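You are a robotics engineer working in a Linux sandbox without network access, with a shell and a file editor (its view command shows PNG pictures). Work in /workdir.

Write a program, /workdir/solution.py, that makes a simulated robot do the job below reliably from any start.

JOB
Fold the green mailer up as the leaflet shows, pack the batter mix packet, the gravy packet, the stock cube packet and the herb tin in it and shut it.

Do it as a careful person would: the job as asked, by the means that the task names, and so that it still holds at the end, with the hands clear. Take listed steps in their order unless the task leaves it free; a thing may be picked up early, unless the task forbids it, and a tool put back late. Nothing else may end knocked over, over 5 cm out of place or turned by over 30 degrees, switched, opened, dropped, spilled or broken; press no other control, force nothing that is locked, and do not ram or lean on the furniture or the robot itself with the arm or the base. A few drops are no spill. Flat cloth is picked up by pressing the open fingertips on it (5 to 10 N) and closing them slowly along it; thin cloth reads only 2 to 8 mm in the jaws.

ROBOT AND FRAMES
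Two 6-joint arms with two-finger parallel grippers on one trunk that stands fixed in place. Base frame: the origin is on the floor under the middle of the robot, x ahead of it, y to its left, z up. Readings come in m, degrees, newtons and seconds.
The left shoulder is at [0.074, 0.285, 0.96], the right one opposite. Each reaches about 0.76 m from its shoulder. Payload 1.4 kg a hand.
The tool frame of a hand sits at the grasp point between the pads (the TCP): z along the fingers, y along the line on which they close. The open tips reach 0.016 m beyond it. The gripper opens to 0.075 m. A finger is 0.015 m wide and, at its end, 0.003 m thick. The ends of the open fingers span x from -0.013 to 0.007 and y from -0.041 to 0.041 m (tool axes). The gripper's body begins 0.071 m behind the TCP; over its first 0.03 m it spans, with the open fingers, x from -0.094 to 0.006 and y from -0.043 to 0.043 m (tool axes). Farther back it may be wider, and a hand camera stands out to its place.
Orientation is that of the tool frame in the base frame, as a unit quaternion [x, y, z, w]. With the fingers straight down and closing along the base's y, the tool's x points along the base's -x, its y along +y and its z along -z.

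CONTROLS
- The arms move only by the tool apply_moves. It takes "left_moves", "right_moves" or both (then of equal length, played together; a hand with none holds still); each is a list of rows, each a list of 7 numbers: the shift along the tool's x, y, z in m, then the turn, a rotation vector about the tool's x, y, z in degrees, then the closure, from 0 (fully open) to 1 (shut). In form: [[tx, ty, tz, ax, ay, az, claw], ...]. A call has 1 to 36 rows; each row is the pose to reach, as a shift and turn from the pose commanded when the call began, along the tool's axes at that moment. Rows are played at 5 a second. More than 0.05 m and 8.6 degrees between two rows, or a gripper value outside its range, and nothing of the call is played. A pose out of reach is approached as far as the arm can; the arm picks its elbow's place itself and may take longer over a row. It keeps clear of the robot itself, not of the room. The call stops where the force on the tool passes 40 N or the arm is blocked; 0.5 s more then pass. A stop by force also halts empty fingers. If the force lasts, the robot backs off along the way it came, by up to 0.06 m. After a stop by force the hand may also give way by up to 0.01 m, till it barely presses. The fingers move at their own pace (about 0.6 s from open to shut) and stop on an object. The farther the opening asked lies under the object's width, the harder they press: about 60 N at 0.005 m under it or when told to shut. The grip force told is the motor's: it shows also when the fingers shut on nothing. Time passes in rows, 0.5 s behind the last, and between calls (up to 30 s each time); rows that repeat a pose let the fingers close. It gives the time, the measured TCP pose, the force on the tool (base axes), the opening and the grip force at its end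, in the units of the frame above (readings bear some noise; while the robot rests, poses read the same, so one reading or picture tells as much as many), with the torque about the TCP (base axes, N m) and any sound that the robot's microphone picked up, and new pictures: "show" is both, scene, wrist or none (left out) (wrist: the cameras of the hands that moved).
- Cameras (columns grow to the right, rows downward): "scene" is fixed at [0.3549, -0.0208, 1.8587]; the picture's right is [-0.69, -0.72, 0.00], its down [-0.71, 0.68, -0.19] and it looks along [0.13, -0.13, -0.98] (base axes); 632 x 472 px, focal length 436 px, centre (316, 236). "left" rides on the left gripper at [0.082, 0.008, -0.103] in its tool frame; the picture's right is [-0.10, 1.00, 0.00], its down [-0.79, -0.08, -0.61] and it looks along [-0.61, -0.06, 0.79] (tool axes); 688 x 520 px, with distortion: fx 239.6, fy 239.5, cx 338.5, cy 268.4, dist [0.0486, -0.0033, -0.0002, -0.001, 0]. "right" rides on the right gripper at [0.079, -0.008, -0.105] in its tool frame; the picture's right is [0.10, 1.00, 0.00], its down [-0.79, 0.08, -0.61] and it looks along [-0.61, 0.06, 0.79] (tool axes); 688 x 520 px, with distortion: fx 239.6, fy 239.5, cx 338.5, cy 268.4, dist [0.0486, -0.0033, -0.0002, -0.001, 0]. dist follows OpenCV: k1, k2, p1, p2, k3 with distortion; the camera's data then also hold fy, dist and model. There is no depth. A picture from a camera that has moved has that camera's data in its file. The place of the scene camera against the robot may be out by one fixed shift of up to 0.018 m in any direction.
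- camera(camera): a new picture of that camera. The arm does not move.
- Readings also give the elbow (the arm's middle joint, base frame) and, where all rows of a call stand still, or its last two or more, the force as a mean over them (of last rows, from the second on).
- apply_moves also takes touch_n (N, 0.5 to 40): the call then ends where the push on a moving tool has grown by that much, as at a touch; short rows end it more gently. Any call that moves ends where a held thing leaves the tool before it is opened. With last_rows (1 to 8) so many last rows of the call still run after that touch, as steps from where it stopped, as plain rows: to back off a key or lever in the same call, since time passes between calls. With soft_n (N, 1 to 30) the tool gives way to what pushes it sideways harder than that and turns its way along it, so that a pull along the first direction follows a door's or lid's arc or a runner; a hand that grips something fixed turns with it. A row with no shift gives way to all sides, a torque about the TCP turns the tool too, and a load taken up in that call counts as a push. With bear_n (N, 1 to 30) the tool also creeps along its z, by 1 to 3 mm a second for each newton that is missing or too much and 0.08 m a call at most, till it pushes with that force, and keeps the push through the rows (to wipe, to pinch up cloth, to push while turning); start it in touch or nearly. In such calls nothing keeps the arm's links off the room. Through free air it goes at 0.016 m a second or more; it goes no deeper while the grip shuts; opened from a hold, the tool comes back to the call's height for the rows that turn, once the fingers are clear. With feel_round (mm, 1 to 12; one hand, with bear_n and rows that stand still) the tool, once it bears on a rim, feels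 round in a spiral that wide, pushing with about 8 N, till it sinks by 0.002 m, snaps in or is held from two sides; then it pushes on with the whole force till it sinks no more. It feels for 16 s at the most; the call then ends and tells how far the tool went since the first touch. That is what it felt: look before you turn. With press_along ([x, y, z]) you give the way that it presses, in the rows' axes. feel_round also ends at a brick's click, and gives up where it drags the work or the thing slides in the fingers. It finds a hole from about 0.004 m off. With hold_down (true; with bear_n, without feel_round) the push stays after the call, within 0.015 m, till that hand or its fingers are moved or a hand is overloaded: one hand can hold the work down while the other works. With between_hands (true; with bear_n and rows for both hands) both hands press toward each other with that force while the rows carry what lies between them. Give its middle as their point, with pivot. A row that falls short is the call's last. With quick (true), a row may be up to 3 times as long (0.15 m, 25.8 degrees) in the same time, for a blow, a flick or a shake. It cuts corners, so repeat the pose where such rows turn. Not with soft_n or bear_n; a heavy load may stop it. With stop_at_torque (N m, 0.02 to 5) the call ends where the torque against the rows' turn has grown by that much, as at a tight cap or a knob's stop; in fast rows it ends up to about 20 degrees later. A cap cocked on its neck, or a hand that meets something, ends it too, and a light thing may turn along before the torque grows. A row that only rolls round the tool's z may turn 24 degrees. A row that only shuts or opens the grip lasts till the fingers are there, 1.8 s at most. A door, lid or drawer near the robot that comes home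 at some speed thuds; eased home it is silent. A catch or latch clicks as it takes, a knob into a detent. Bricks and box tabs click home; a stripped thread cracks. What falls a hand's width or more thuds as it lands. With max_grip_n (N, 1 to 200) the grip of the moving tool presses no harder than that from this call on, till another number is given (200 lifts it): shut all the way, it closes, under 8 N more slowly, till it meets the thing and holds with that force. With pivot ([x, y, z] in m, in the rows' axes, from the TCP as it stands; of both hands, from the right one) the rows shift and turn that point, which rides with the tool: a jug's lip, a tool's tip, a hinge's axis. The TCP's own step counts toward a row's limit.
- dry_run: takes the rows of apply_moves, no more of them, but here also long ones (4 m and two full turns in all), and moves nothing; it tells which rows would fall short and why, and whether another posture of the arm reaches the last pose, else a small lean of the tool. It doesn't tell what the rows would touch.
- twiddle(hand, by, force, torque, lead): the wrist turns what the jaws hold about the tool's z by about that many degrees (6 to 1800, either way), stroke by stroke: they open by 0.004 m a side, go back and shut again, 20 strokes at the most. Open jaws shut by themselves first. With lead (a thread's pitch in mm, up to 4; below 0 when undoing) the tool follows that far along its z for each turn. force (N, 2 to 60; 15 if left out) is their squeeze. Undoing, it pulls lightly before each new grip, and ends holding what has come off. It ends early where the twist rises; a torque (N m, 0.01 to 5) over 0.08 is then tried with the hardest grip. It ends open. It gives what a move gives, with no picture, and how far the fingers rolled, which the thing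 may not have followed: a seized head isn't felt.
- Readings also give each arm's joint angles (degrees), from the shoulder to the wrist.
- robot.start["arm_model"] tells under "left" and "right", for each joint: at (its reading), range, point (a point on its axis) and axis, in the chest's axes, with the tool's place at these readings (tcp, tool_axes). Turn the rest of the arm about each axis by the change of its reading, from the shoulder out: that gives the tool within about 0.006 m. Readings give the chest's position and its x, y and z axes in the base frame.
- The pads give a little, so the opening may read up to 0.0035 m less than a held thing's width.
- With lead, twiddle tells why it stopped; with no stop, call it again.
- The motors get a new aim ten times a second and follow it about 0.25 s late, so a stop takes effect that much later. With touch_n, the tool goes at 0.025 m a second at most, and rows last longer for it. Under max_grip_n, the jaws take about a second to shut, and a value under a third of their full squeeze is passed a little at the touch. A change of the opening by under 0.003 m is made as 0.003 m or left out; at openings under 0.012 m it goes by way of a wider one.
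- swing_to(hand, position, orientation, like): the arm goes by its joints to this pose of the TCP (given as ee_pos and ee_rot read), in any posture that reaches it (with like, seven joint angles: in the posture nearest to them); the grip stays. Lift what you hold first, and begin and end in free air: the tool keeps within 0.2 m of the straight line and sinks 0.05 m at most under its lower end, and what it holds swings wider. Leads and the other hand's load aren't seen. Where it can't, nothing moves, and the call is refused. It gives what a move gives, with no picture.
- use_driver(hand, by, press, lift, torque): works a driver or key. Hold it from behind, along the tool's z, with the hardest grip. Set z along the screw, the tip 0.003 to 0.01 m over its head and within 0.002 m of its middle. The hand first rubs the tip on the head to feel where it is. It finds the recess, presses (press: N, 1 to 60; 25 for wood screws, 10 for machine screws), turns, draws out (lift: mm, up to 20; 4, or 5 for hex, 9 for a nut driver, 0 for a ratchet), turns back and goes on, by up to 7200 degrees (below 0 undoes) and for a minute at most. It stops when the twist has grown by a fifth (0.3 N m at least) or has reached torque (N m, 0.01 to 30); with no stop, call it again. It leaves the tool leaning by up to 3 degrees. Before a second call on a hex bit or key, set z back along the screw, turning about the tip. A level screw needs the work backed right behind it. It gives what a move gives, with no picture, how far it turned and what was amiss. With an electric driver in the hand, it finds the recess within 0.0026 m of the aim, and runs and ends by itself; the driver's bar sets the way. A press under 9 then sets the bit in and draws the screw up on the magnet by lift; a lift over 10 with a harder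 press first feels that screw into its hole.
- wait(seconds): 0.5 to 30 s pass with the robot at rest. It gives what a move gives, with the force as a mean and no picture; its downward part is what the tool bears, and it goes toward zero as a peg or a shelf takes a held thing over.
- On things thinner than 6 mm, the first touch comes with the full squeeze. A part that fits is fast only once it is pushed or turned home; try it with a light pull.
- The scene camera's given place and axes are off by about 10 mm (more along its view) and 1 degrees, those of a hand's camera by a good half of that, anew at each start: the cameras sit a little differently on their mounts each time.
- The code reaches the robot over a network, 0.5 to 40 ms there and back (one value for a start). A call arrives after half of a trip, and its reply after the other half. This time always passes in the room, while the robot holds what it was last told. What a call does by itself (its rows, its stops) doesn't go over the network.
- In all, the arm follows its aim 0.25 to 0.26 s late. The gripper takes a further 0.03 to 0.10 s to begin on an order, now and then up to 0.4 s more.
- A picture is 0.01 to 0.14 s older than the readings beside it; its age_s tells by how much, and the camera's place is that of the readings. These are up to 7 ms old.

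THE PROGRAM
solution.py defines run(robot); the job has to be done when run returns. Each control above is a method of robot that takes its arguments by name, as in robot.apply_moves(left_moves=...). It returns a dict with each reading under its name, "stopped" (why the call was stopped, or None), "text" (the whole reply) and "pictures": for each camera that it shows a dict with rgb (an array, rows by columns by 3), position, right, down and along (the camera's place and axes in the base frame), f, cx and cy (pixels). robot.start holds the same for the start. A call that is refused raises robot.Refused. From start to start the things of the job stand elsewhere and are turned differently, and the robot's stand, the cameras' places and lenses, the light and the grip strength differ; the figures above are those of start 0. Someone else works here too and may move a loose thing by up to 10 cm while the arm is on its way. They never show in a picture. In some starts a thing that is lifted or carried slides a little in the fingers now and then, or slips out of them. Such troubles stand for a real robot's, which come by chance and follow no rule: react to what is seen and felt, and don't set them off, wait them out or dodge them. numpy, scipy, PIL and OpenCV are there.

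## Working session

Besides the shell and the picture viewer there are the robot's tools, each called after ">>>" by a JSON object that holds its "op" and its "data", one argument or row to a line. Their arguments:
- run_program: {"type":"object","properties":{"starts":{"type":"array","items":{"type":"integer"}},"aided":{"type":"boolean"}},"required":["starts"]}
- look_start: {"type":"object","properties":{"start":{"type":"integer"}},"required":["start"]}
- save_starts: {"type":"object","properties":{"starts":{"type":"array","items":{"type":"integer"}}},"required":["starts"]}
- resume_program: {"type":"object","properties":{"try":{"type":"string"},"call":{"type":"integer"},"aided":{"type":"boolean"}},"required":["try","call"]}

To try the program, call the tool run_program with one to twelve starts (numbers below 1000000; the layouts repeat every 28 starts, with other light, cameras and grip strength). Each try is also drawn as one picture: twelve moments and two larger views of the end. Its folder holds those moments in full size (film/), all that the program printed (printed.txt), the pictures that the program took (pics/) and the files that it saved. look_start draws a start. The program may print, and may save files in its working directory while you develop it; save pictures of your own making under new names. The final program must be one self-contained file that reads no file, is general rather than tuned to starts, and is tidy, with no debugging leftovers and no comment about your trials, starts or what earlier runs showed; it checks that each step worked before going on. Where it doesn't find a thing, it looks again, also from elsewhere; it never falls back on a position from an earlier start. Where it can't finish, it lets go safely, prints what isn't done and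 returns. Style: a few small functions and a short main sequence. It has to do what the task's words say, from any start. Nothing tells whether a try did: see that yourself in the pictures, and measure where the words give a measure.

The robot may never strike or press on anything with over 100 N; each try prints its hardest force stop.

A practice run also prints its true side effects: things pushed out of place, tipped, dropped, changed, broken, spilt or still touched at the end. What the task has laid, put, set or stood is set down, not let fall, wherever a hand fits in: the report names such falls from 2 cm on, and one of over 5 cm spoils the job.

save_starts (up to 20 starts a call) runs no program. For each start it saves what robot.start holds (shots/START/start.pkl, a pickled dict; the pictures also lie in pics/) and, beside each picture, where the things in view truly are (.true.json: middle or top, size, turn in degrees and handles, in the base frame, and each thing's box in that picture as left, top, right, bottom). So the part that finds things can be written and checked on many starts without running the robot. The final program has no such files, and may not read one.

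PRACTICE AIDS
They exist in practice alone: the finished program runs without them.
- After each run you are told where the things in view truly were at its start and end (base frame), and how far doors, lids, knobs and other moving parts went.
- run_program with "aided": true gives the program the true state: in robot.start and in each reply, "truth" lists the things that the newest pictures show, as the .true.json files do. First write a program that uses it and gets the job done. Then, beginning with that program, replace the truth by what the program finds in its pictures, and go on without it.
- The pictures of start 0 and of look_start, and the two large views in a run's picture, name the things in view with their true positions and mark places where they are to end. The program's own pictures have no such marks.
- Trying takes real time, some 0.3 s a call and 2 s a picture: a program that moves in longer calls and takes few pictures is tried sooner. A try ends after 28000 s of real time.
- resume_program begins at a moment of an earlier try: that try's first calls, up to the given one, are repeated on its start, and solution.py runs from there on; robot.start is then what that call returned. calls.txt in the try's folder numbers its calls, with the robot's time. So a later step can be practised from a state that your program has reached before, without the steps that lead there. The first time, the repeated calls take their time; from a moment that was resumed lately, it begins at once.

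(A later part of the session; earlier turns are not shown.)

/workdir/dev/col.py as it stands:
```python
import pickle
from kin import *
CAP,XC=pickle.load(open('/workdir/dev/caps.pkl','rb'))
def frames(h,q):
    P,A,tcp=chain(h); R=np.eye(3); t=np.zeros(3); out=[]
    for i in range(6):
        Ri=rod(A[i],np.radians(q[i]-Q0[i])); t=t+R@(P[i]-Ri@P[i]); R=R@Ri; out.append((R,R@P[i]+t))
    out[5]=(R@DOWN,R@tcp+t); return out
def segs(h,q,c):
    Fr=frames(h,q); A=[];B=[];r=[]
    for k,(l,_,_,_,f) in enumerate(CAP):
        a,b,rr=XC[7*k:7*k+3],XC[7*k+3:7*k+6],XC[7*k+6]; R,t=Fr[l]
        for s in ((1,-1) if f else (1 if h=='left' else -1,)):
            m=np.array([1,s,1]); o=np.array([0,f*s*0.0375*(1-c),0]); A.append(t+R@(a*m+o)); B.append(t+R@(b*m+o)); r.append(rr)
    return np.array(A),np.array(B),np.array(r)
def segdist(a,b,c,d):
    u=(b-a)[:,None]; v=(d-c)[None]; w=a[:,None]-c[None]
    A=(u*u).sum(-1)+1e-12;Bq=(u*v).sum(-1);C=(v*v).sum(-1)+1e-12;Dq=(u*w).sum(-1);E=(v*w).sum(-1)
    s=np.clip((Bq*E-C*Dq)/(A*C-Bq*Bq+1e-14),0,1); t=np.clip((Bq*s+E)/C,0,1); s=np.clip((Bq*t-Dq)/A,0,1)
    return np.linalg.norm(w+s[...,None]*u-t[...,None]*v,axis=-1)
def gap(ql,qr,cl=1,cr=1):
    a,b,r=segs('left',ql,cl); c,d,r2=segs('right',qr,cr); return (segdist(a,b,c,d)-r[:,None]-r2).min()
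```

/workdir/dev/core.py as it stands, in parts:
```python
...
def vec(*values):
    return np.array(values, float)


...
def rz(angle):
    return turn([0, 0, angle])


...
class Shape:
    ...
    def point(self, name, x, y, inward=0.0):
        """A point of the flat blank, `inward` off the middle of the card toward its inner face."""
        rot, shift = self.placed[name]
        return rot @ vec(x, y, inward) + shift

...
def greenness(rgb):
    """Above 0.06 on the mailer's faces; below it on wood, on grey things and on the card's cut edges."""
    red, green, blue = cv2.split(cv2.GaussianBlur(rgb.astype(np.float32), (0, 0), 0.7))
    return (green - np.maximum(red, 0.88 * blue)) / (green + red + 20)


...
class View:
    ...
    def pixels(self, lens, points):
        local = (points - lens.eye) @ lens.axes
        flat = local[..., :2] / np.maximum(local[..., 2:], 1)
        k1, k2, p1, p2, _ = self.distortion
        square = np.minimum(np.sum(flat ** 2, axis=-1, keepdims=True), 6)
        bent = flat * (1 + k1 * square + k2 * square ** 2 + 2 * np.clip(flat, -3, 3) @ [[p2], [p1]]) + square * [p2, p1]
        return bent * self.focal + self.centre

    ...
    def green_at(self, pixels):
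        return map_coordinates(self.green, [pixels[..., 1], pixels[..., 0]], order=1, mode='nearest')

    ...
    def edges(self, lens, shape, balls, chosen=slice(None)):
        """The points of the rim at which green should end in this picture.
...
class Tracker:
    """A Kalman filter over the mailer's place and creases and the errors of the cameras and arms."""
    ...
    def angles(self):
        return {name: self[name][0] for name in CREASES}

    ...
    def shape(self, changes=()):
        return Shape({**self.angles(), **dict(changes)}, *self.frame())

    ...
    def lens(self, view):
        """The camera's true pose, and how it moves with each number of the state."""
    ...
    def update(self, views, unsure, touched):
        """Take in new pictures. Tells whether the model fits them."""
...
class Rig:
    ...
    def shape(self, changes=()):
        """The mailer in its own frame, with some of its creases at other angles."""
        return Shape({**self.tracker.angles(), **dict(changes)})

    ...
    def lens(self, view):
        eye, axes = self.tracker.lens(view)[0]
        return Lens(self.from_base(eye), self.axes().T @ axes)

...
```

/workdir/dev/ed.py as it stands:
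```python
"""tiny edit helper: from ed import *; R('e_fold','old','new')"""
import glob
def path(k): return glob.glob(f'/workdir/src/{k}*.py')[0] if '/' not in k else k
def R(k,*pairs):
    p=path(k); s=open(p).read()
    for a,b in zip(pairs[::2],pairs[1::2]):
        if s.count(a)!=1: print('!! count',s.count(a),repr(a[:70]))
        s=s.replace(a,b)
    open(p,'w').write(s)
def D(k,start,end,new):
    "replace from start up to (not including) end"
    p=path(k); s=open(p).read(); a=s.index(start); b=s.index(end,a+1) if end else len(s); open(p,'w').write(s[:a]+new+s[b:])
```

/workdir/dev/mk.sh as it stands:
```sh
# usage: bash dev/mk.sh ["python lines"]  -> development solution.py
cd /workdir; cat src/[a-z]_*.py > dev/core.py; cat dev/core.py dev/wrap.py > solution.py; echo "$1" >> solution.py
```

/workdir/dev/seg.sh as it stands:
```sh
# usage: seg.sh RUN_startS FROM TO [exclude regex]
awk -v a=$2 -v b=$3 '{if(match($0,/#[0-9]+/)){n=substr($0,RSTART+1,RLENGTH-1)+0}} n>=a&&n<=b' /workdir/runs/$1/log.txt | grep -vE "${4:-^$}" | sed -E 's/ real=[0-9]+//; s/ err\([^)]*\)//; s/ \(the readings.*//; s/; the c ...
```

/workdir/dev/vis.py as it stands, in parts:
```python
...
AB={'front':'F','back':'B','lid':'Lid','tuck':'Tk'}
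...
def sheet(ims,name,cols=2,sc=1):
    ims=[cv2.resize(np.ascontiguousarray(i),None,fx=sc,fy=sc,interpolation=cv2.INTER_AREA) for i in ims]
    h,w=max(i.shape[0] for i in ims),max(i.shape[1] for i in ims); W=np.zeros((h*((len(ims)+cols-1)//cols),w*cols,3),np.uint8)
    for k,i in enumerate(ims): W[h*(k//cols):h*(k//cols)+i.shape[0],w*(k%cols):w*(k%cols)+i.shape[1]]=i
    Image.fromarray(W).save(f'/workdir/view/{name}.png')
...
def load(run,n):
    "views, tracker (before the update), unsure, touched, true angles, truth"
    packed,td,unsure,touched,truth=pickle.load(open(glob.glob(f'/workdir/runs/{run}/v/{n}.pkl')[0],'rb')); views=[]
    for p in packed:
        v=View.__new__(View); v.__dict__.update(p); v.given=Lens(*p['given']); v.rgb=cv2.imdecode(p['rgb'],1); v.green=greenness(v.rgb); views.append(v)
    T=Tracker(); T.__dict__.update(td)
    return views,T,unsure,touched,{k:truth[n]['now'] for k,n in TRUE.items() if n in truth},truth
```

```bash
cd /workdir/dev; python3 - <<'E'
from vis import *
ims=[]
for run,n in (('122_start66',222),('122_start74',299),('122_start59',279),('122_start72',343),('122_start68',304),('122_start63',335)):
    views,T,unsure,touched,true,truth=load(run,n)
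    T.update(views,[],touched)
    for v in (views[2],views[0]):
        c=v.pixels(T.lens(v)[0],T.shape().point('floor',105,0,30)).astype(int); r=80 if v.camera!='scene' else 40
        im=v.rgb[max(c[1]-r*3//4,0):c[1]+r*3//4,max(c[0]-r,0):c[0]+r]
        ims.append(cv2.resize(np.ascontiguousarray(im if v.camera=='scene' else im[::-1,::-1]),(400,300),interpolation=cv2.INTER_CUBIC))
sheet(ims,'a',4,1)
E
```

```text
(no output)
```

View /workdir/view/a.png

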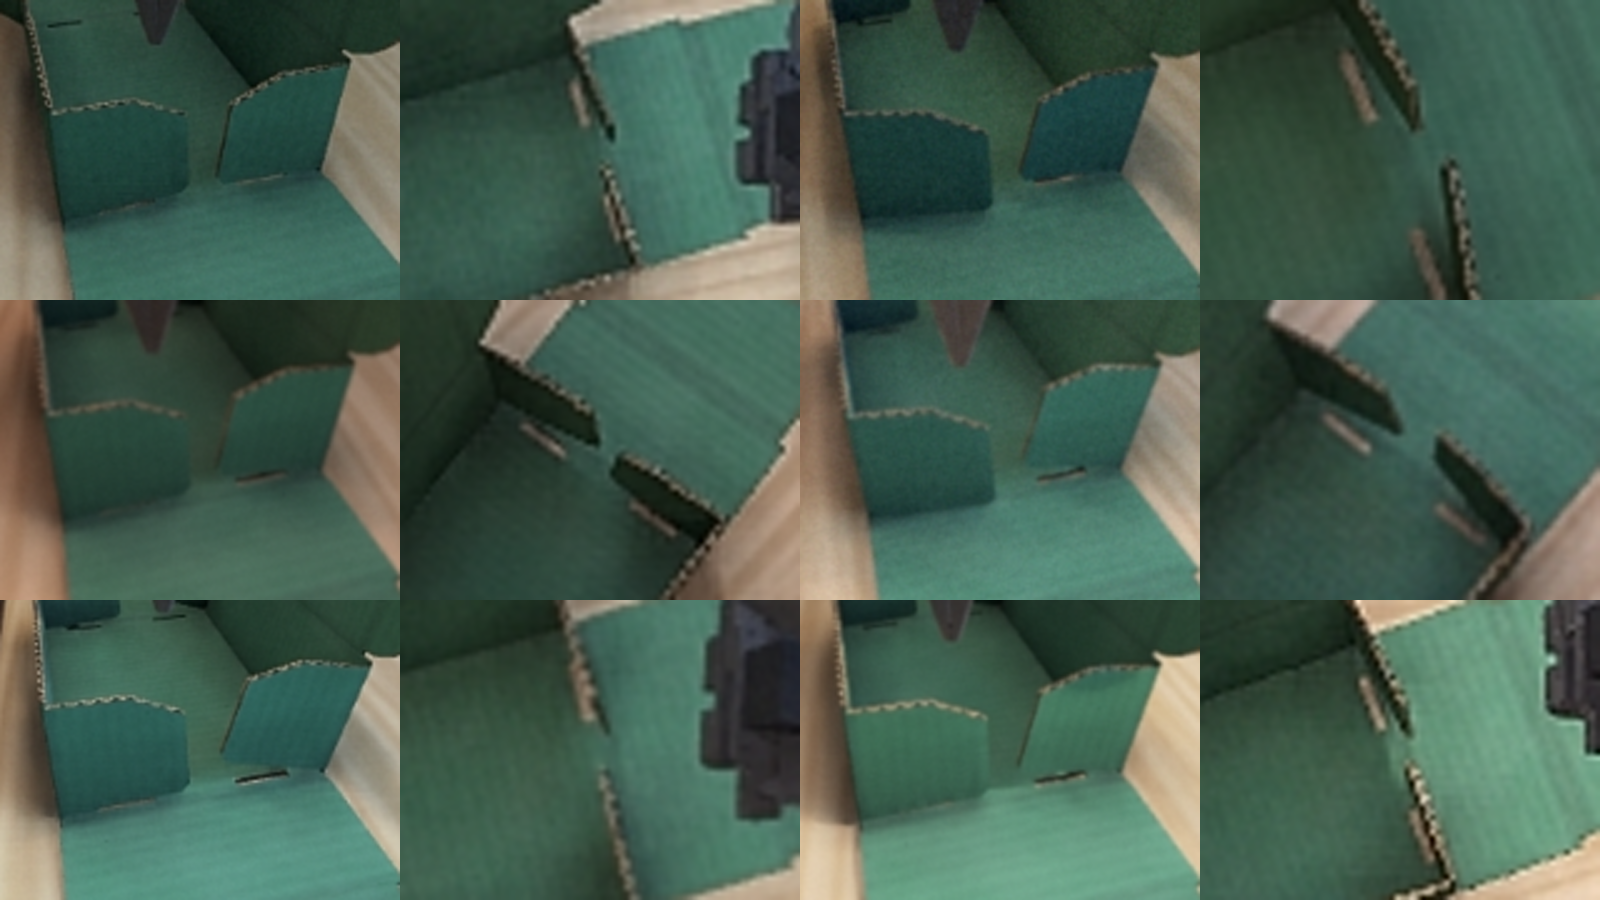

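```bash
cd /workdir; cp -r src src_122; cd dev; cat > evalook.py <<'E'
"evalook.py OUT RUNGLOB... : re-run saved full looks, store the errors"
from vis import *
from multiprocessing import Pool
def one(a):
    run,n=a
    views,T,unsure,touched,A,truth=load(run,n)
    if len(views)<2: return None
    T.__dict__.setdefault('locked',set())
    if any('ear' in u for u in unsure) and T['right front ear'][0]>60 and 'right front ear' not in unsure: unsure=unsure+['right front ear']
    st=Tracker.settle; res=[]
    def spy(*a): res.append(st(*a)); return res[-1]
    Tracker.settle=spy
    T.update(views,unsure,touched); Tracker.settle=st
    m=truth['green mailer']
    return run,n,unsure,res,T.angles(),A,T['place']-vec(m['centre'][0]*1000,m['centre'][1]*1000,m['yaw'])
if __name__=='__main__':
    jobs=[(os.path.basename(d),int(os.path.basename(p)[:-4])) for g in sys.argv[2:] for d in sorted(glob.glob('/workdir/runs/'+g)) for p in glob.glob(d+'/v/*.pkl')]
    cv2.setNumThreads(1)
    with Pool(2) as p: out=[r for r in p.map(one,sorted(jobs),4) if r]
    pickle.dump(out,open(f'/tmp/{sys.argv[1]}.pkl','wb'))
E
cat > cmplook.py <<'E'
import pickle,sys,numpy as np
from vis import AB
D=[pickle.load(open(f'/tmp/{k}.pkl','rb')) for k in sys.argv[1:]]
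for k in AB:
    t=f'{AB[k]:4}'
    for d in D:
        e=np.array([r[4][k]-r[5][k] for r in d if k in r[2] and k in r[5] and r[5][k]<120])
        if len(e): t+=f' | n{len(e)} med {np.median(e):5.1f} p90 {np.percentile(abs(e),90):5.1f} max {abs(e).max():5.1f}'
        e=np.array([r[4][k]-r[5][k] for r in d if k not in r[2] and k in r[5] and r[5][k]<120])
        t+=f' [rest p95 {np.percentile(abs(e),95):4.1f}]'
    print(t)
for d in D:
    print('share',np.percentile([r[3][0] for r in d],[1,10,50]).round(2),'place',np.percentile([abs(r[6]) for r in d],90,axis=0).round(1))
    print(' '.join(f"{r[0][4:]}#{r[1]}:{AB[k]}~{r[4][k]:.0f}/{r[5][k]:.0f}" for r in d for k in r[2] if k in r[5] and r[5][k]<120 and abs(r[4][k]-r[5][k])>7))
E
bash mk.sh; export OMP_NUM_THREADS=1 OPENBLAS_NUM_THREADS=1; time python3 evalook.py old '122_*' '119_*'
python3 - <<'E'
from ed import *
R('c','''    """Above 0.06 on the mailer's faces; below it on wood, on grey things and on the card's cut edges."""
    red, green, blue = cv2.split(cv2.GaussianBlur(rgb.astype(np.float32), (0, 0), 0.7))
    return (green - np.maximum(red, 0.88 * blue)) / (green + red + 20)
''','''    """Two maps. The first is above 0.06 on the mailer's faces alone; the second dips most on its brown cut edges."""
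    red, green, blue = cv2.split(cv2.GaussianBlur(rgb.astype(np.float32), (0, 0), 0.7))
    return [green - np.maximum(red, 0.88 * blue), 0.7 * (green - red)] / (green + red + 20)
''','self.green = greenness(self.rgb)','self.green, self.tint = greenness(self.rgb)',
'''    def green_at(self, pixels):
        return map_coordinates(self.green, [pixels[..., 1], pixels[..., 0]], order=1, mode='nearest')

''','')
D('c',"        green = sum(self.green_at(line","\n\n# ---------------------------------------------------------------- fitting",'''        lines = np.moveaxis([line - aside, line, line + aside], -1, 0)[::-1]
        green, tint = (map_coordinates(picture, lines, order=1, mode='nearest').mean(axis=0)
                       for picture in (self.green, self.tint))
        at = np.arange(12, len(steps) - 12)
        onto_room = (np.minimum(green[:, at + 2], green[:, at + 4]) < 0.07) & (green[:, at + 11] < 0.06)
        onto_cut = np.minimum(tint[:, at + 2], tint[:, at + 4]) < 0.7 * tint[:, at - 5]
        fall = np.where(edges.open[:, None], onto_room * (green[:, at - 2] - green[:, at + 2]),
                        onto_cut * (tint[:, at - 2] - tint[:, at + 2]))
        return steps[at], np.maximum(fall, 0) * (green[:, at - 5] > 0.06)
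''')
R('/workdir/dev/vis.py','v.green=greenness','v.green,v.tint=greenness')
R('/workdir/dev/wrap.py',"not in('green','rgb')","not in('green','tint','rgb')")
E
bash mk.sh; time python3 evalook.py new '122_*' '119_*'; python3 cmplook.py old new
```

```text
F    | n29 med  -0.4 p90   2.7 max   4.1 [rest p95  3.9] | n29 med  -0.4 p90   2.7 max   4.1 [rest p95  3.9]
B    | n32 med  -0.5 p90   1.4 max   2.0 [rest p95  3.5] | n32 med  -0.5 p90   1.4 max   2.0 [rest p95  3.5]
Lid  | n5 med  -4.9 p90   6.7 max   7.2 [rest p95  3.3] | n5 med  -4.9 p90   7.0 max   7.2 [rest p95  3.3]
Tk   | n8 med   2.0 p90   5.8 max   6.8 [rest p95  1.6] | n8 med   2.1 p90   6.4 max   6.8 [rest p95  1.6]
LFe  | n23 med   0.0 p90   1.8 max   1.9 [rest p95  4.9] | n23 med   0.0 p90   1.7 max   1.9 [rest p95  4.8]
LBe  | n24 med  -0.3 p90   2.0 max   7.7 [rest p95  4.1] | n24 med  -0.3 p90   1.9 max   7.4 [rest p95  4.0]
LW   | n24 med  -1.5 p90   2.3 max   3.7 [rest p95  1.9] | n24 med  -1.5 p90   2.0 max   3.7 [rest p95  2.1]
LO   | n15 med  -3.1 p90  40.8 max  41.8 [rest p95  3.2] | n15 med  -3.1 p90  41.3 max  41.9 [rest p95  3.2]
LT   [rest p95  2.6] [rest p95  2.7]
LI   [rest p95  2.3] [rest p95  2.5]
RFe  | n42 med   2.0 p90  12.6 max  97.5 [rest p95  7.0] | n42 med   1.2 p90   3.2 max   4.4 [rest p95  7.1]
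RBe  | n24 med   0.3 p90   3.0 max   4.1 [rest p95  6.7] | n24 med   0.1 p90   2.4 max   2.7 [rest p95  6.8]
RW   | n3 med   2.4 p90  25.9 max  31.8 [rest p95  1.7] | n3 med   2.3 p90   2.4 max   2.5 [rest p95  1.7]
RO   | n19 med  -0.3 p90   5.1 max   9.7 [rest p95  2.0] | n19 med  -0.1 p90   4.9 max   9.9 [rest p95  1.8]
RT   [rest p95 22.2] [rest p95 22.2]
RI   [rest p95 12.0] [rest p95 12.0]
share [0.59 0.73 0.85] place [10.9  9.8  1.6]
start12#313:LBe~-12/-5 start12#313:RFe~101/91 start12#343:RFe~103/83 start13#300:RFe~104/91 start13#468:LO~36/77 start7#464:LO~38/77 start59#417:LO~38/78 start63#452:LO~39/80 start63#829:RW~120/88 start63#929:Lid~84/91 start65#412:LO~37/78 start66#222:RFe~-1/92 start66#251:RFe~-3/94 start66#280:RFe~-3/95 start74#326:RO~13/4 start74#347:RO~14/5
share [0.59 0.73 0.85] place [10.9  9.9  1.6]
start12#313:LBe~-12/-5 start13#468:LO~36/77 start7#464:LO~38/77 start59#417:LO~38/78 start63#452:LO~38/80 start63#929:Lid~84/91 start65#412:LO~37/78 start74#326:RO~13/4 start74#347:RO~14/5
real	1m24.482s
user	2m41.046s
sys	0m3.480s

real	1m27.175s
user	2m50.019s
sys	0m0.667s
```

```bash
cd /workdir; ITEMS=1 bash dev/seg.sh 122_start65 640 865 'GAP|press_on|touch_down|travel|grip_front|LOOK [lr] '; grep -h PACK runs/122_start*/log.txt; for s in 63 76; do grep -E "swing_lid_shut|fold_flap.*W=" runs/122_start$s/log.txt; done
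```

```text
#640 withdraw<set_down r(70 -21 102) e(-2 3 0) F(0 0 -1) g50 M+(1 -2 -1 t0) 
#645 LOOK slr 0.79 at(385 79 -91)
PACK #647 herb  share 0.93 off(-19 3 1 y0 t0)
== #648 STEP fold the lid's wings t=854
== #648 carry_mailer 0 t=854
#654 grip l(-39 -66 41) e(1 1 0) F(-1 0 1) g2 M+(0 4 0 t0)
#663 carry_mailer l(-141 -76 43) e(-1 -1 0) F(0 2 -2) g2 M+(-101 -7 1 t1) batte(338 248 15 91 1) gravy(403 143 14 -90 1) stock(406 236 13 -94 1) herb (350 162 14 92 1) 
#671 LOOK slr 0.79 at(379 180 -90)
== #671 fold_flaps right 0 t=884
#676 grip l(-78 -64 42) e(2 2 1) F(1 -1 4) g2 M+(-2 3 0 t0) batte(342 251 14 90 0) stock(410 238 13 -94 0)
#681 fold_flap r(138 95 123) e(3 -5 -7) F(2 -2 -1) g0 
#691 fold_flap r(62 62 132) e(0 -2 -1) F(3 -4 0) g0 M+(-2 2 1 t0) Lid=-6 RW=156 gravy(409 147 14 -90 0) 
#693 fold_flap r(111 30 126) e(7 7 -3) F(-1 2 0) g0 RW=90 
#694 fold_flap r(133 6 196) e(-1 2 0) F(-1 1 0) g0 
#697 withdraw<fold_flaps l(-73 -64 118) e(2 5 1) F(-1 0 -1) g30 Lid=-2 
#702 LOOK slr 0.80 at(384 184 -89) RW~91/90
== #702 fold_flaps left 0 t=930
#707 grip r(72 -66 41) e(-2 1 0) F(0 0 1) g2 M+(0 2 0 t0) herb (358 165 13 93 0)
#712 fold_flap l(-136 105 130) e(0 -2 0) F(0 2 0) g0 
#722 fold_flap l(-62 68 131) e(0 0 -2) F(0 -2 -1) g0 Lid=-6 LW=162 stock(414 239 13 -93 0) 
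#724 fold_flap l(-110 31 127) e(-5 4 -3) F(1 -2 -1) g0 LW=93 LI=98 
#725 fold_flap l(-128 4 197) e(-2 3 -1) F(0 1 -1) g0 
#728 withdraw<fold_flaps r(69 -59 120) e(-4 4 3) F(0 0 0) g31 Lid=-1 
#733 LOOK slr 0.80 at(387 182 -89) LW~92/93
== #733 STEP fold the tuck flap and shut the lid t=967
== #733 swing_lid_shut 0 t=967
== #733 crease_tuck 0 t=967
#742 hold_right_wall r(104 23 61) e(2 -2 -7) F(0 -1 19) g0 
#748 crease_tuck l(10 65 211) e(0 1 1) F(-1 1 1) g52 
#749 grip l(10 65 210) e(0 0 1) F(-1 0 2) g2 B=90 Lid=2 Tk=7
#756 crease_tuck l(9 63 192) e(-1 -3 -6) F(-2 -1 4) g2 Lid=-2 Tk=83 RT=82 
#758 crease_tuck l(8 59 202) e(-2 -1 -1) F(-1 0 0) g2 Lid=0 Tk=56 RI=96 
#761 withdraw<crease_tuck l(-4 13 253) e(3 5 13) F(1 1 1) g30 Tk=45 
#768 LOOK slr 0.77 at(387 182 -89) Tk~45/45
#777 hold_right_wall r(104 23 60) e(3 -2 -8) F(0 2 19) g0 
#781 swing_lid_shut l(25 81 222) e(0 1 -1) F(-1 3 0) g64 
#788 swing_lid_shut l(25 82 171) e(0 10 0) F(0 -4 4) g64 Lid=-3 Tk=141 
#789 swing_lid_shut l(22 35 150) e(-3 -9 -9) F(1 3 3) g37 Lid=6 
#790 swing_lid_shut l(20 -36 94) e(-5 -4 -7) F(1 1 1) g37 Lid=64 Tk=122 
#791 swing_lid_shut l(25 -44 86) e(0 12 3) F(-1 0 7) g60 Lid=77 Tk=99 
#792 swing_lid_shut l(26 -49 78) e(1 16 11) F(-3 -2 15) g75 
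#793 withdraw<swing_lid_shut l(27 -49 79) e(2 16 12) F(-2 -1 7) g75 
#794 withdraw<swing_lid_shut l(26 -59 206) e(1 7 -1) F(-1 0 -1) g75 Lid=47 Tk=80 
#801 LOOK slr 0.88 at(382 183 -89) Lid~45/47 Tk~82/80
== #801 swing_lid_shut 1 t=1067
#810 hold_right_wall r(105 24 61) e(3 -1 -7) F(0 0 20) g0 RT=93 RI=86 
#814 swing_lid_shut l(26 -24 157) e(1 0 -1) F(0 0 1) g63 
#819 swing_lid_shut l(27 17 149) e(2 8 6) F(0 -4 1) g64 B=88 Lid=36 Tk=131 
#820 swing_lid_shut l(22 -17 119) e(-3 -5 -9) F(1 0 0) g37 Lid=49 Tk=122 
#821 swing_lid_shut l(19 -43 89) e(-6 -11 -11) F(0 0 1) g37 B=91 Lid=69 Tk=102 
#822 swing_lid_shut l(25 -44 86) e(0 13 3) F(-1 -1 6) g60 Lid=77 Tk=100 
#823 swing_lid_shut l(26 -49 78) e(1 17 10) F(-3 -2 15) g75 
#824 withdraw<swing_lid_shut l(28 -48 79) e(3 18 12) F(-3 0 8) g75 
#832 LOOK slr 0.79 at(389 182 -89) Lid~72/77 Tk~102/100
== #832 swing_lid_shut 2 t=1116
#841 hold_right_wall r(104 23 60) e(3 -2 -8) F(2 1 19) g0 
#845 swing_lid_shut l(26 -24 136) e(1 -1 -4) F(1 0 0) g64 
#850 swing_lid_shut l(26 7 143) e(1 5 6) F(1 -1 -1) g64 
#851 swing_lid_shut l(16 -20 111) e(-9 -2 -10) F(0 1 0) g38 
#852 swing_lid_shut l(18 -27 100) e(-7 5 0) F(-2 -2 6) g38 
#853 swing_lid_shut l(28 -12 91) e(3 44 8) F(1 3 4) g59 
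#854 swing_lid_shut l(27 -16 93) e(2 49 26) F(-6 4 21) g74 
#855 withdraw<swing_lid_shut l(28 -13 96) e(3 52 29) F(-5 4 12) g74 
#856 withdraw<swing_lid_shut l(26 -60 206) e(1 5 -1) F(-1 0 -1) g75 Lid=63 Tk=104 
#857 withdraw<swing_lid_shut r(101 34 66) e(-1 0 -2) F(1 0 4) g0 Lid=48 Tk=87 
#858 withdraw<swing_lid_shut r(99 38 149) e(-2 4 5) F(1 0 0) g0 Tk=80 
#863 LOOK slr 0.88 at(382 183 -89) Lid~46/48 Tk~82/80
== #863 swing_lid_shut 3 t=1164
PACK #508 batte share 1.35 off(-9 8 1 y-2 t0)
PACK #560 gravy share 0.00 off(198 -34 17 y-75 t80)
PACK #593 gravy share 0.00 off(219 -23 17 y-74 t80)
PACK #605 gravy share 0.00 off(219 -23 17 y-74 t80)
PACK #566 gravy share 0.94 off(-10 -1 0 y-1 t0)
PACK #606 stock share 1.01 off(3 3 0 y-4 t0)
PACK #651 herb  share 0.00 off(196 92 2 y-3 t0)
PACK #689 herb  share 0.96 off(-15 2 1 y-2 t0)
PACK #772 batte share 1.27 off(-6 9 1 y-2 t0)
PACK #532 batte share 1.24 off(-17 9 1 y0 t0)
PACK #571 gravy share 0.95 off(9 -2 0 y-2 t0)
PACK #609 stock share 1.06 off(5 3 0 y-6 t0)
PACK #647 herb  share 0.93 off(-19 3 1 y0 t0)
PACK #542 batte share 1.24 off(20 6 1 y-1 t0)
PACK #581 gravy share 0.98 off(-7 -5 0 y-2 t0)
PACK #623 stock share 1.10 off(4 3 0 y-1 t0)
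PACK #648 herb  share 0.00 off(368 -131 2 y88 t0)
PACK #691 herb  share 0.93 off(-1 5 1 y-1 t0)
#818 fold_flap r(64 64 129) e(2 -2 -4) F(2 -2 0) g0 M+(-1 2 1 t0) Lid=-6 RW=152 
#820 fold_flap r(110 32 125) e(5 6 -4) F(-1 2 0) g0 RW=88 
#849 fold_flap l(-63 66 128) e(-1 -2 -5) F(-1 -4 -1) g0 Lid=-6 LW=157 
#851 fold_flap l(-110 31 126) e(-5 5 -3) F(1 -1 0) g0 M+(1 2 -1 t0) LW=91 
== #860 swing_lid_shut 0 t=1157 real=1975
#908 swing_lid_shut l(24 83 223) e(-1 2 0) F(0 3 1) g64 
#915 swing_lid_shut l(25 78 170) e(0 7 -1) F(-1 -4 3) g64 Lid=-3 Tk=142 
#917 swing_lid_shut l(21 39 145) e(-4 -6 -13) F(1 3 1) g37 B=91 Lid=3 
#918 swing_lid_shut l(18 -34 96) e(-7 -2 -5) F(-2 2 2) g37 Lid=62 Tk=126 
#919 swing_lid_shut l(19 -51 76) e(-6 6 -7) F(0 -1 2) g60 Lid=85 Tk=94 
#920 swing_lid_shut l(17 -64 63) e(-8 2 -4) F(-1 -1 11) g75 Lid=91 Tk=89 
#739 fold_flap r(63 61 132) e(2 0 -1) F(4 -4 0) g0 Lid=-7 RW=146 gravy(407 190 14 92 0) herb (355 178 13 90 0) 
#741 fold_flap r(111 27 122) e(6 6 -6) F(-1 2 -1) g0 RW=84 
#770 fold_flap l(-62 67 132) e(-1 0 -1) F(-1 -4 1) g0 Lid=-7 LW=160 batte(359 250 14 90 0) herb (362 178 13 90 0) 
#772 fold_flap l(-111 31 125) e(-6 6 -4) F(0 0 -1) g0 LW=93 
== #781 swing_lid_shut 0 t=1025 real=1892
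#829 swing_lid_shut l(27 79 222) e(2 1 -1) F(0 3 1) g64 Lid=2 
#836 swing_lid_shut l(24 89 177) e(-1 17 6) F(0 -2 6) g64 Lid=-2 Tk=140 
#837 swing_lid_shut l(23 36 150) e(-2 -9 -8) F(0 3 4) g36 B=91 Lid=8 
#838 swing_lid_shut l(22 -38 95) e(-3 -6 -6) F(-1 2 2) g37 Lid=64 Tk=115 RW=89 
#839 swing_lid_shut l(21 -50 77) e(-4 6 -6) F(0 -1 2) g60 Lid=84 Tk=95 
#840 swing_lid_shut l(20 -60 61) e(-5 5 -6) F(1 2 6) g75 Lid=91 Tk=89 
```

```bash
cd /workdir/dev; cat > inbox.py <<'E'
from vis import *
for d in sorted(glob.glob('/workdir/runs/'+sys.argv[1])):
    last=None
    for n in sorted(int(os.path.basename(p)[:-4]) for p in glob.glob(d+'/st/*.pkl')):
        truth=pickle.load(open(f'{d}/st/{n}.pkl','rb'))[-1]; m=truth['green mailer']; t=[]
        for k,x in truth.items():
            if 'packet' in k or 'tin' in k:
                p=rz(-m['yaw'])@(vec(*x['centre'])-m['centre'])*1000
                if abs(p[0])<110 and abs(p[1])<70: t.append(f"{k[:4]}({p[0]:.0f} {p[1]:.0f} {p[2]:.0f} y{(x['yaw']-m['yaw']+90)%180-90:.0f})")
        if len(t)==4: print(d[-7:],n,' '.join(sorted(t)))
E
python3 inbox.py '122*'; python3 - <<'E'
from vis import *
ims=[]
for n in (801,832):
    views,T,unsure,touched,true,truth=load('122_start65',n); print({AB[k]:round(v) for k,v in true.items()})
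    ims+=[v.rgb[::-1,::-1][140:480,130:560] for v in views[1:]]
sheet(ims,'a',2,1.6)
E
```

```text
start63 773 batt(-45 -13 13 y-2) grav(31 34 12 y0) herb(36 -22 12 y-2) stoc(-44 40 11 y-3)
start63 797 batt(-45 -15 13 y-2) grav(31 34 12 y1) herb(36 -22 12 y-1) stoc(-44 39 11 y-2)
start63 829 batt(-44 -15 13 y-2) grav(32 33 12 y0) herb(37 -22 12 y-2) stoc(-43 39 11 y-2)
start63 860 batt(-45 -15 13 y-2) grav(32 33 12 y1) herb(37 -23 12 y-1) stoc(-43 40 11 y-2)
start63 929 batt(-45 -15 13 y-1) grav(32 33 12 y1) herb(37 -23 12 y-1) stoc(-44 39 11 y-2)
start65 648 batt(-55 -29 13 y-2) grav(53 31 12 y-2) herb(32 -21 12 y0) stoc(-39 38 11 y-6)
start65 671 batt(-55 -30 13 y-1) grav(52 31 12 y-2) herb(31 -21 12 y0) stoc(-41 37 11 y-6)
start65 702 batt(-55 -30 13 y-2) grav(53 31 12 y-3) herb(32 -21 12 y-1) stoc(-39 38 11 y-6)
start65 733 batt(-56 -30 13 y-2) grav(53 30 12 y-3) herb(32 -22 12 y-1) stoc(-39 38 11 y-6)
start65 801 batt(-56 -30 13 y-2) grav(53 30 12 y-3) herb(32 -22 12 y-1) stoc(-40 38 11 y-6)
start65 832 batt(-56 -30 13 y-1) grav(53 30 12 y-3) herb(32 -22 12 y-1) stoc(-40 38 11 y-6)
start65 863 batt(-55 -31 13 y-1) grav(53 30 12 y-3) herb(32 -22 12 y-1) stoc(-40 38 11 y-6)
start76 692 batt(-21 -21 13 y-1) grav(40 32 12 y1) herb(50 -19 12 y-1) stoc(-41 38 11 y-1)
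start76 718 batt(-21 -22 13 y0) grav(39 31 12 y2) herb(51 -20 12 y-1) stoc(-41 36 11 y-1)
start76 750 batt(-21 -22 13 y-1) grav(40 31 12 y1) herb(51 -21 12 y-1) stoc(-40 38 11 y-2)
start76 781 batt(-21 -23 13 y-1) grav(41 31 12 y1) herb(51 -22 12 y-1) stoc(-40 37 11 y-1)
start76 849 batt(-21 -23 13 y-1) grav(40 31 12 y1) herb(51 -22 12 y-1) stoc(-40 37 11 y-1)
{'F': 89, 'B': 91, 'Lid': 47, 'Tk': 80, 'LFe': 90, 'LBe': 90, 'LW': 93, 'LO': 90, 'LT': 82, 'LI': 98, 'RFe': 90, 'RBe': 90, 'RW': 90, 'RO': 90, 'RT': 84, 'RI': 96}
{'F': 90, 'B': 90, 'Lid': 77, 'Tk': 100, 'LFe': 90, 'LBe': 90, 'LW': 92, 'LO': 90, 'LT': 82, 'LI': 98, 'RFe': 90, 'RBe': 90, 'RW': 90, 'RO': 90, 'RT': 94, 'RI': 86}
```

View /workdir/view/a.png

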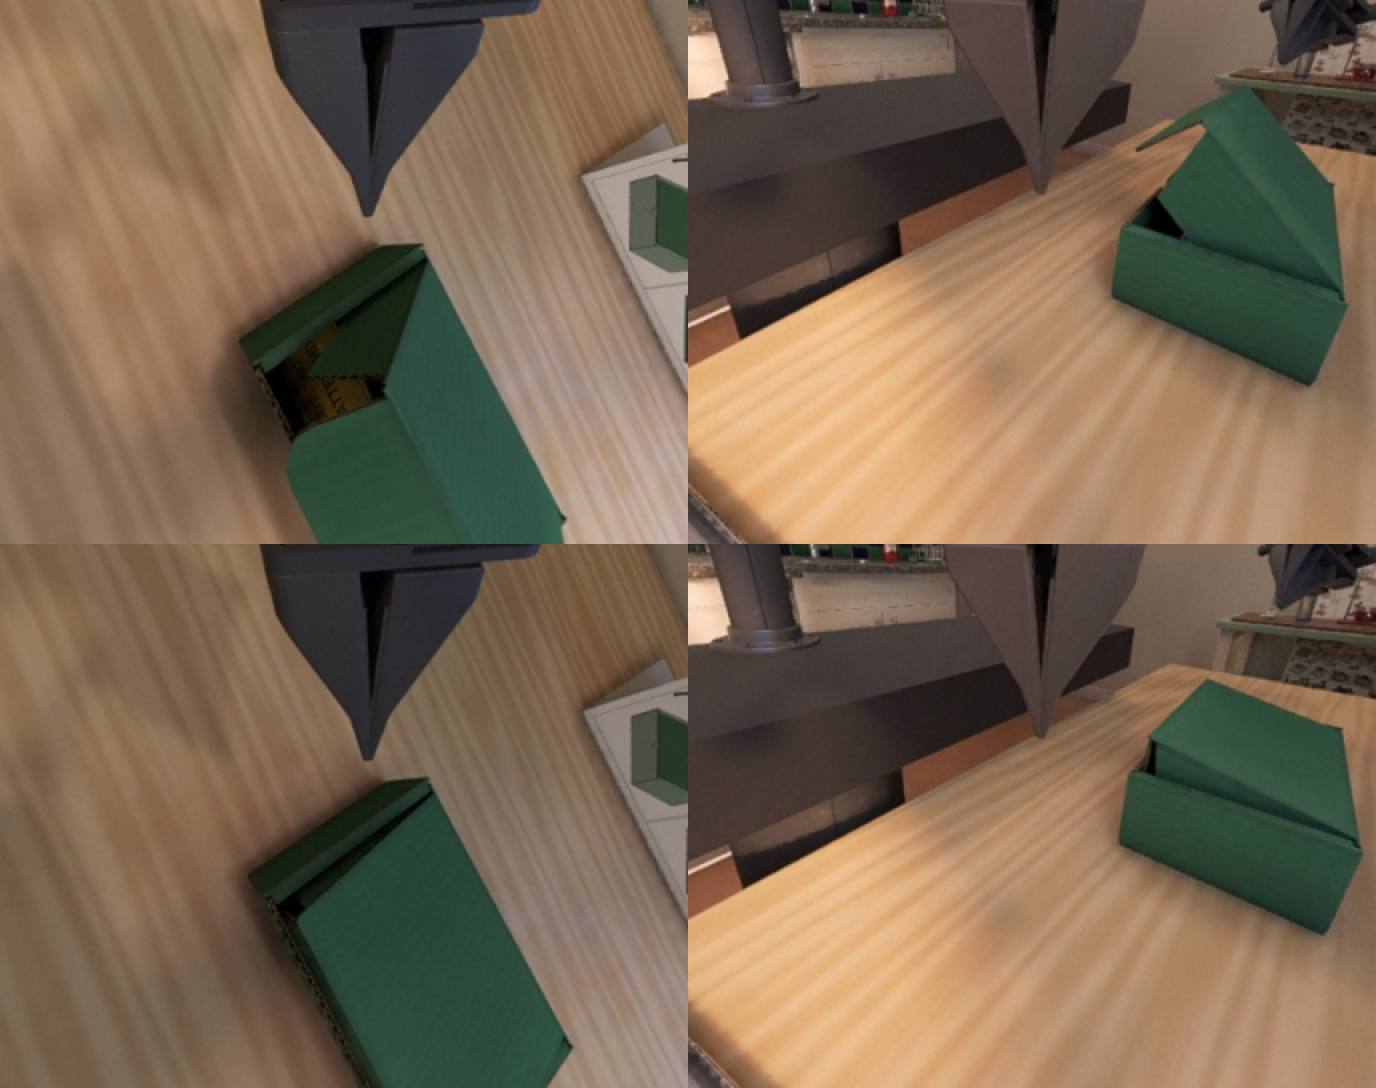

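```bash
cd /workdir; for a in "65 505 532" "76 515 542" "65 620 647" "59 535 605"; do set -- $a; echo "-- $1"; ITEMS=1 bash dev/seg.sh 122_start$1 $2 $3 'GAP|carry|grip_front' | cut -c1-130; done; grep -h "FIND r batte" runs/122_start{65,76}/log.txt
```

```text
-- 65
#506 lower r(319 -181 13) e(3 1 9) F(11 -1 29) g64 
#507 pick_up r(317 -180 15) e(1 2 0) F(3 0 8) g65 
#508 grip r(314 -180 14) e(-2 1 -1) F(2 1 2) g49
#509 FIND r batte 0.74 at(352 -170 9)
#510 pick_up r(332 -181 69) e(-3 0 -1) F(1 0 -2) g49 batte(219 -233 71 101 1) 
#511 travel<set_in r(190 -14 108) e(0 -4 -2) F(1 -2 -1) g49 batte(379 -81 98 93 25) 
#512 travel<approach r(-15 -24 107) e(3 -2 -5) F(3 -3 -1) g49 batte(356 123 97 93 25) 
#513 LOOK r 0.59 d(1 -2 0)
#517 lower r(-31 -22 38) e(2 0 -4) F(4 -2 0) g48 M+(-3 0 0 t0) batte(361 140 29 91 20) 
#522 lower r(-38 -20 15) e(1 2 11) F(4 -2 9) g48 M+(-7 -1 -1 t0) batte(363 149 14 92 0) 
#530 LOOK slr 0.80 at(384 78 -90)
PACK #532 batte share 1.24 off(-17 9 1 y0 t0)
== #532 pack_item gravy 0 t=710
-- 76
#515 grip r(188 -147 4) e(0 -1 -1) F(1 1 -1) g47
#516 FIND r batte 0.70 at(189 -136 -94)
#517 pick_up r(190 -137 59) e(1 -2 -2) F(1 1 -2) g47 batte(242 -121 69 -2 0) 
#518 travel<set_in r(191 -12 108) e(1 -2 -2) F(-1 0 0) g47 batte(375 -133 118 90 15) 
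#519 travel<approach r(-18 -28 108) e(0 -6 -4) F(2 -1 -2) g47 batte(355 76 117 91 15) 
#520 LOOK r 0.33 d(0 0 0)
#523 LOOK slr 0.65 at(378 65 -90) F~99/90
#527 lower r(-32 -22 38) e(1 0 -3) F(1 0 -1) g47 batte(363 90 47 90 15) 
#532 lower r(-37 -23 6) e(2 -1 2) F(4 -2 5) g47 batte(363 94 16 90 3) 
#540 LOOK slr 0.73 at(378 66 -90) F~103/90
PACK #542 batte share 1.24 off(20 6 1 y-1 t0)
== #542 pack_item gravy 0 t=730
-- 65
#621 lower r(298 52 11) e(-2 0 7) F(1 -2 10) g57 
#622 pick_up r(298 53 12) e(-2 0 -1) F(0 -3 6) g57 
#623 grip r(298 54 12) e(-2 2 -1) F(1 -1 1) g40
#624 FIND r herb  0.73 at(312 54 7)
#625 pick_up r(313 49 64) e(0 -5 -4) F(-1 1 -1) g40 herb (437 -202 64 97 2) 
#626 travel<set_in r(191 -14 107) e(1 -4 -3) F(1 -1 0) g40 herb (372 -80 109 92 2) 
#627 travel<approach r(74 -28 108) e(2 -4 -4) F(4 -2 -2) g40 herb (356 36 110 91 2) 
#628 LOOK r 0.97 d(2 4 0)
#632 lower r(54 -23 42) e(-3 1 1) F(1 0 0) g40 herb (357 58 44 92 0) 
#637 lower r(50 -22 11) e(-1 2 7) F(2 -1 7) g40 herb (359 62 13 91 0) 
#640 withdraw<set_down r(70 -21 102) e(-2 3 0) F(0 0 -1) g50 M+(1 -2 -1 t0) 
#645 LOOK slr 0.79 at(385 79 -91)
PACK #647 herb  share 0.93 off(-19 3 1 y0 t0)
-- 59
#535 LOOK slr 0.78 at(376 86 -90)
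#537 FIND r gravy 0.88 at(249 67 46)
#539 FIND r gravy 0.93 at(246 64 44)
#542 lower r(243 59 39) e(1 -1 -3) F(0 -1 0) g60 
#547 lower r(247 64 4) e(1 0 0) F(-1 1 5) g60 
#548 pick_up r(246 64 4) e(0 0 -2) F(0 1 3) g60 
#549 grip r(248 62 4) e(1 -1 -1) F(-1 0 0) g41
#550 FIND r gravy 0.82 at(254 69 -137)
#551 pick_up r(255 67 56) e(2 -3 -5) F(0 0 -1) g41 gravy(443 -162 65 -46 0) 
   !#552 stopped stopped in row 13 (right hand): the held thing left the tool
#553 travel<set_in r(190 -10 110) e(0 0 0) F(0 1 1) g0 gravy(377 -152 30 16 80) 
#558 LOOK slr 0.83 at(375 85 -90)
PACK #560 gravy share 0.00 off(198 -34 17 y-75 t80)
== #560 pack_item gravy 1 t=762
#561 travel<search r(364 44 186) e(-1 -1 -4) F(0 0 1) g75 IK!2
#562 FIND r gravy 0.69 at(240 -4 101)
#565 LOOK l 0.86 d(0 4 -1)
#568 grip l(-38 -65 41) e(2 2 0) F(0 0 2) g2 M+(0 5 0 t0) batte(364 137 14 89 0)
#582 LOOK slr 0.81 at(368 107 -90)
#584 FIND r gravy 0.70 at(259 4 112)
#586 FIND r gravy 0.50
#591 LOOK slr 0.78 at(368 107 -90)
PACK #593 gravy share 0.00 off(219 -23 17 y-74 t80)
== #593 pack_item gravy 2 t=811
#595 FIND r gravy 0.52
#596 FIND s gravy 0.90 at(266 4 113)
#598 FIND r gravy 0.51
#603 LOOK slr 0.77 at(368 107 -90)
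PACK #605 gravy share 0.00 off(219 -23 17 y-74 t80)
== #605 pack_item gravy 3 t=825
#455 FIND r batte 0.15
#465 FIND r batte 0.20
#493 FIND r batte 0.31
#496 FIND r batte 0.82 at(318 -182 8) err(-9 -21 -1)
#498 FIND r batte 0.82 at(316 -182 8) err(-9 -20 -1)
#509 FIND r batte 0.74 at(352 -170 9) err(2 -56 -0)
#463 FIND r batte 0.93 at(340 -131 86) err(-7 -8 -3)
#474 FIND r batte 0.93 at(340 -133 86) err(-8 -8 -3)
#503 FIND r batte 0.92 at(191 -141 86) err(-7 -5 -3)
#505 FIND r batte 0.81 at(189 -146 88) err(-11 -3 -1)
#516 FIND r batte 0.70 at(189 -136 -94) err(-1 -4 -2)
```

```bash
cd /workdir; cat runs/122_start59/printed.txt; grep -rl "left the tool" runs/*/log.txt | while read f; do grep -B1 -A1 "right hand): the held thing left" $f | grep -A1 -B1 '!#' | grep -E "set_in|pick_up|lower|approach|!#" | cut -c1-120 | sed "s|^|${f:5:12} |"; done | tail -40; for r in runs/*/; do n=$(grep -c "pick_up r" $r/log.txt 2>/dev/null); [ "${n:-0}" -gt 0 ] && echo -n "${r:5}:$((n/2)) "; done
```

```text
Stopped in pack_item: the gravy packet slipped out
Stopped in pack_item: the gravy packet isn't where it was seen
Stopped in pack_item: the gravy packet isn't where it was seen
== #605 pack_item gravy 3 t=825 real=1465
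091_start21/    !#603 stopped stopped in row 4 (right hand): the held thing left the tool; the commanded pose is now the measured one
122_start59/ #551 pick_up r(255 67 56) e(2 -3 -5) F(0 0 -1) g41 gravy(443 -162 65 -46 0) 
122_start59/    !#552 stopped stopped in row 13 (right hand): the held thing left the tool; the commanded pose is now the measured on
122_start59/ #553 travel<set_in r(190 -10 110) e(0 0 0) F(0 1 1) g0 gravy(377 -152 30 16 80) 
122_start63/    !#643 stopped stopped in row 5 (right hand): the held thing left the tool; the commanded pose is now the measured one
122_start63/ #644 pick_up r(253 63 58) e(0 -4 -3) F(0 0 -1) g6 
122_start76/    !#640 stopped stopped in row 5 (right hand): the held thing left the tool; the commanded pose is now the measured one
122_start76/ #641 pick_up r(420 -163 69) e(-1 -2 1) F(0 0 -1) g0 herb (231 -346 14 -1 0) 
109_start9/:3 112_start7/:1 113_start13/:2 113_start21/:6 113_start35/:3 114_start13/:4 114_start20/:4 114_start21/:4 114_start35/:4 119_start13/:4 119_start7/:1 122_start59/:2 122_start63/:5 122_start65/:4 122_start76/:5 
```

```bash
cd /workdir/dev; python3 - <<'E'
from vis import *
ims=[cv2.imread(f'../runs/{r}/f/{n}.png')[::-1,::-1,::-1] for r,n in (('122_start59','586_grav'),('122_start65','509_batt'),('122_start65','624_herb'),('122_start65','647_in'),('122_start76','691_in'),('122_start63','772_in'))]
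sheet(ims,'a',3,0.8)
E
```

```text
(no output)
```

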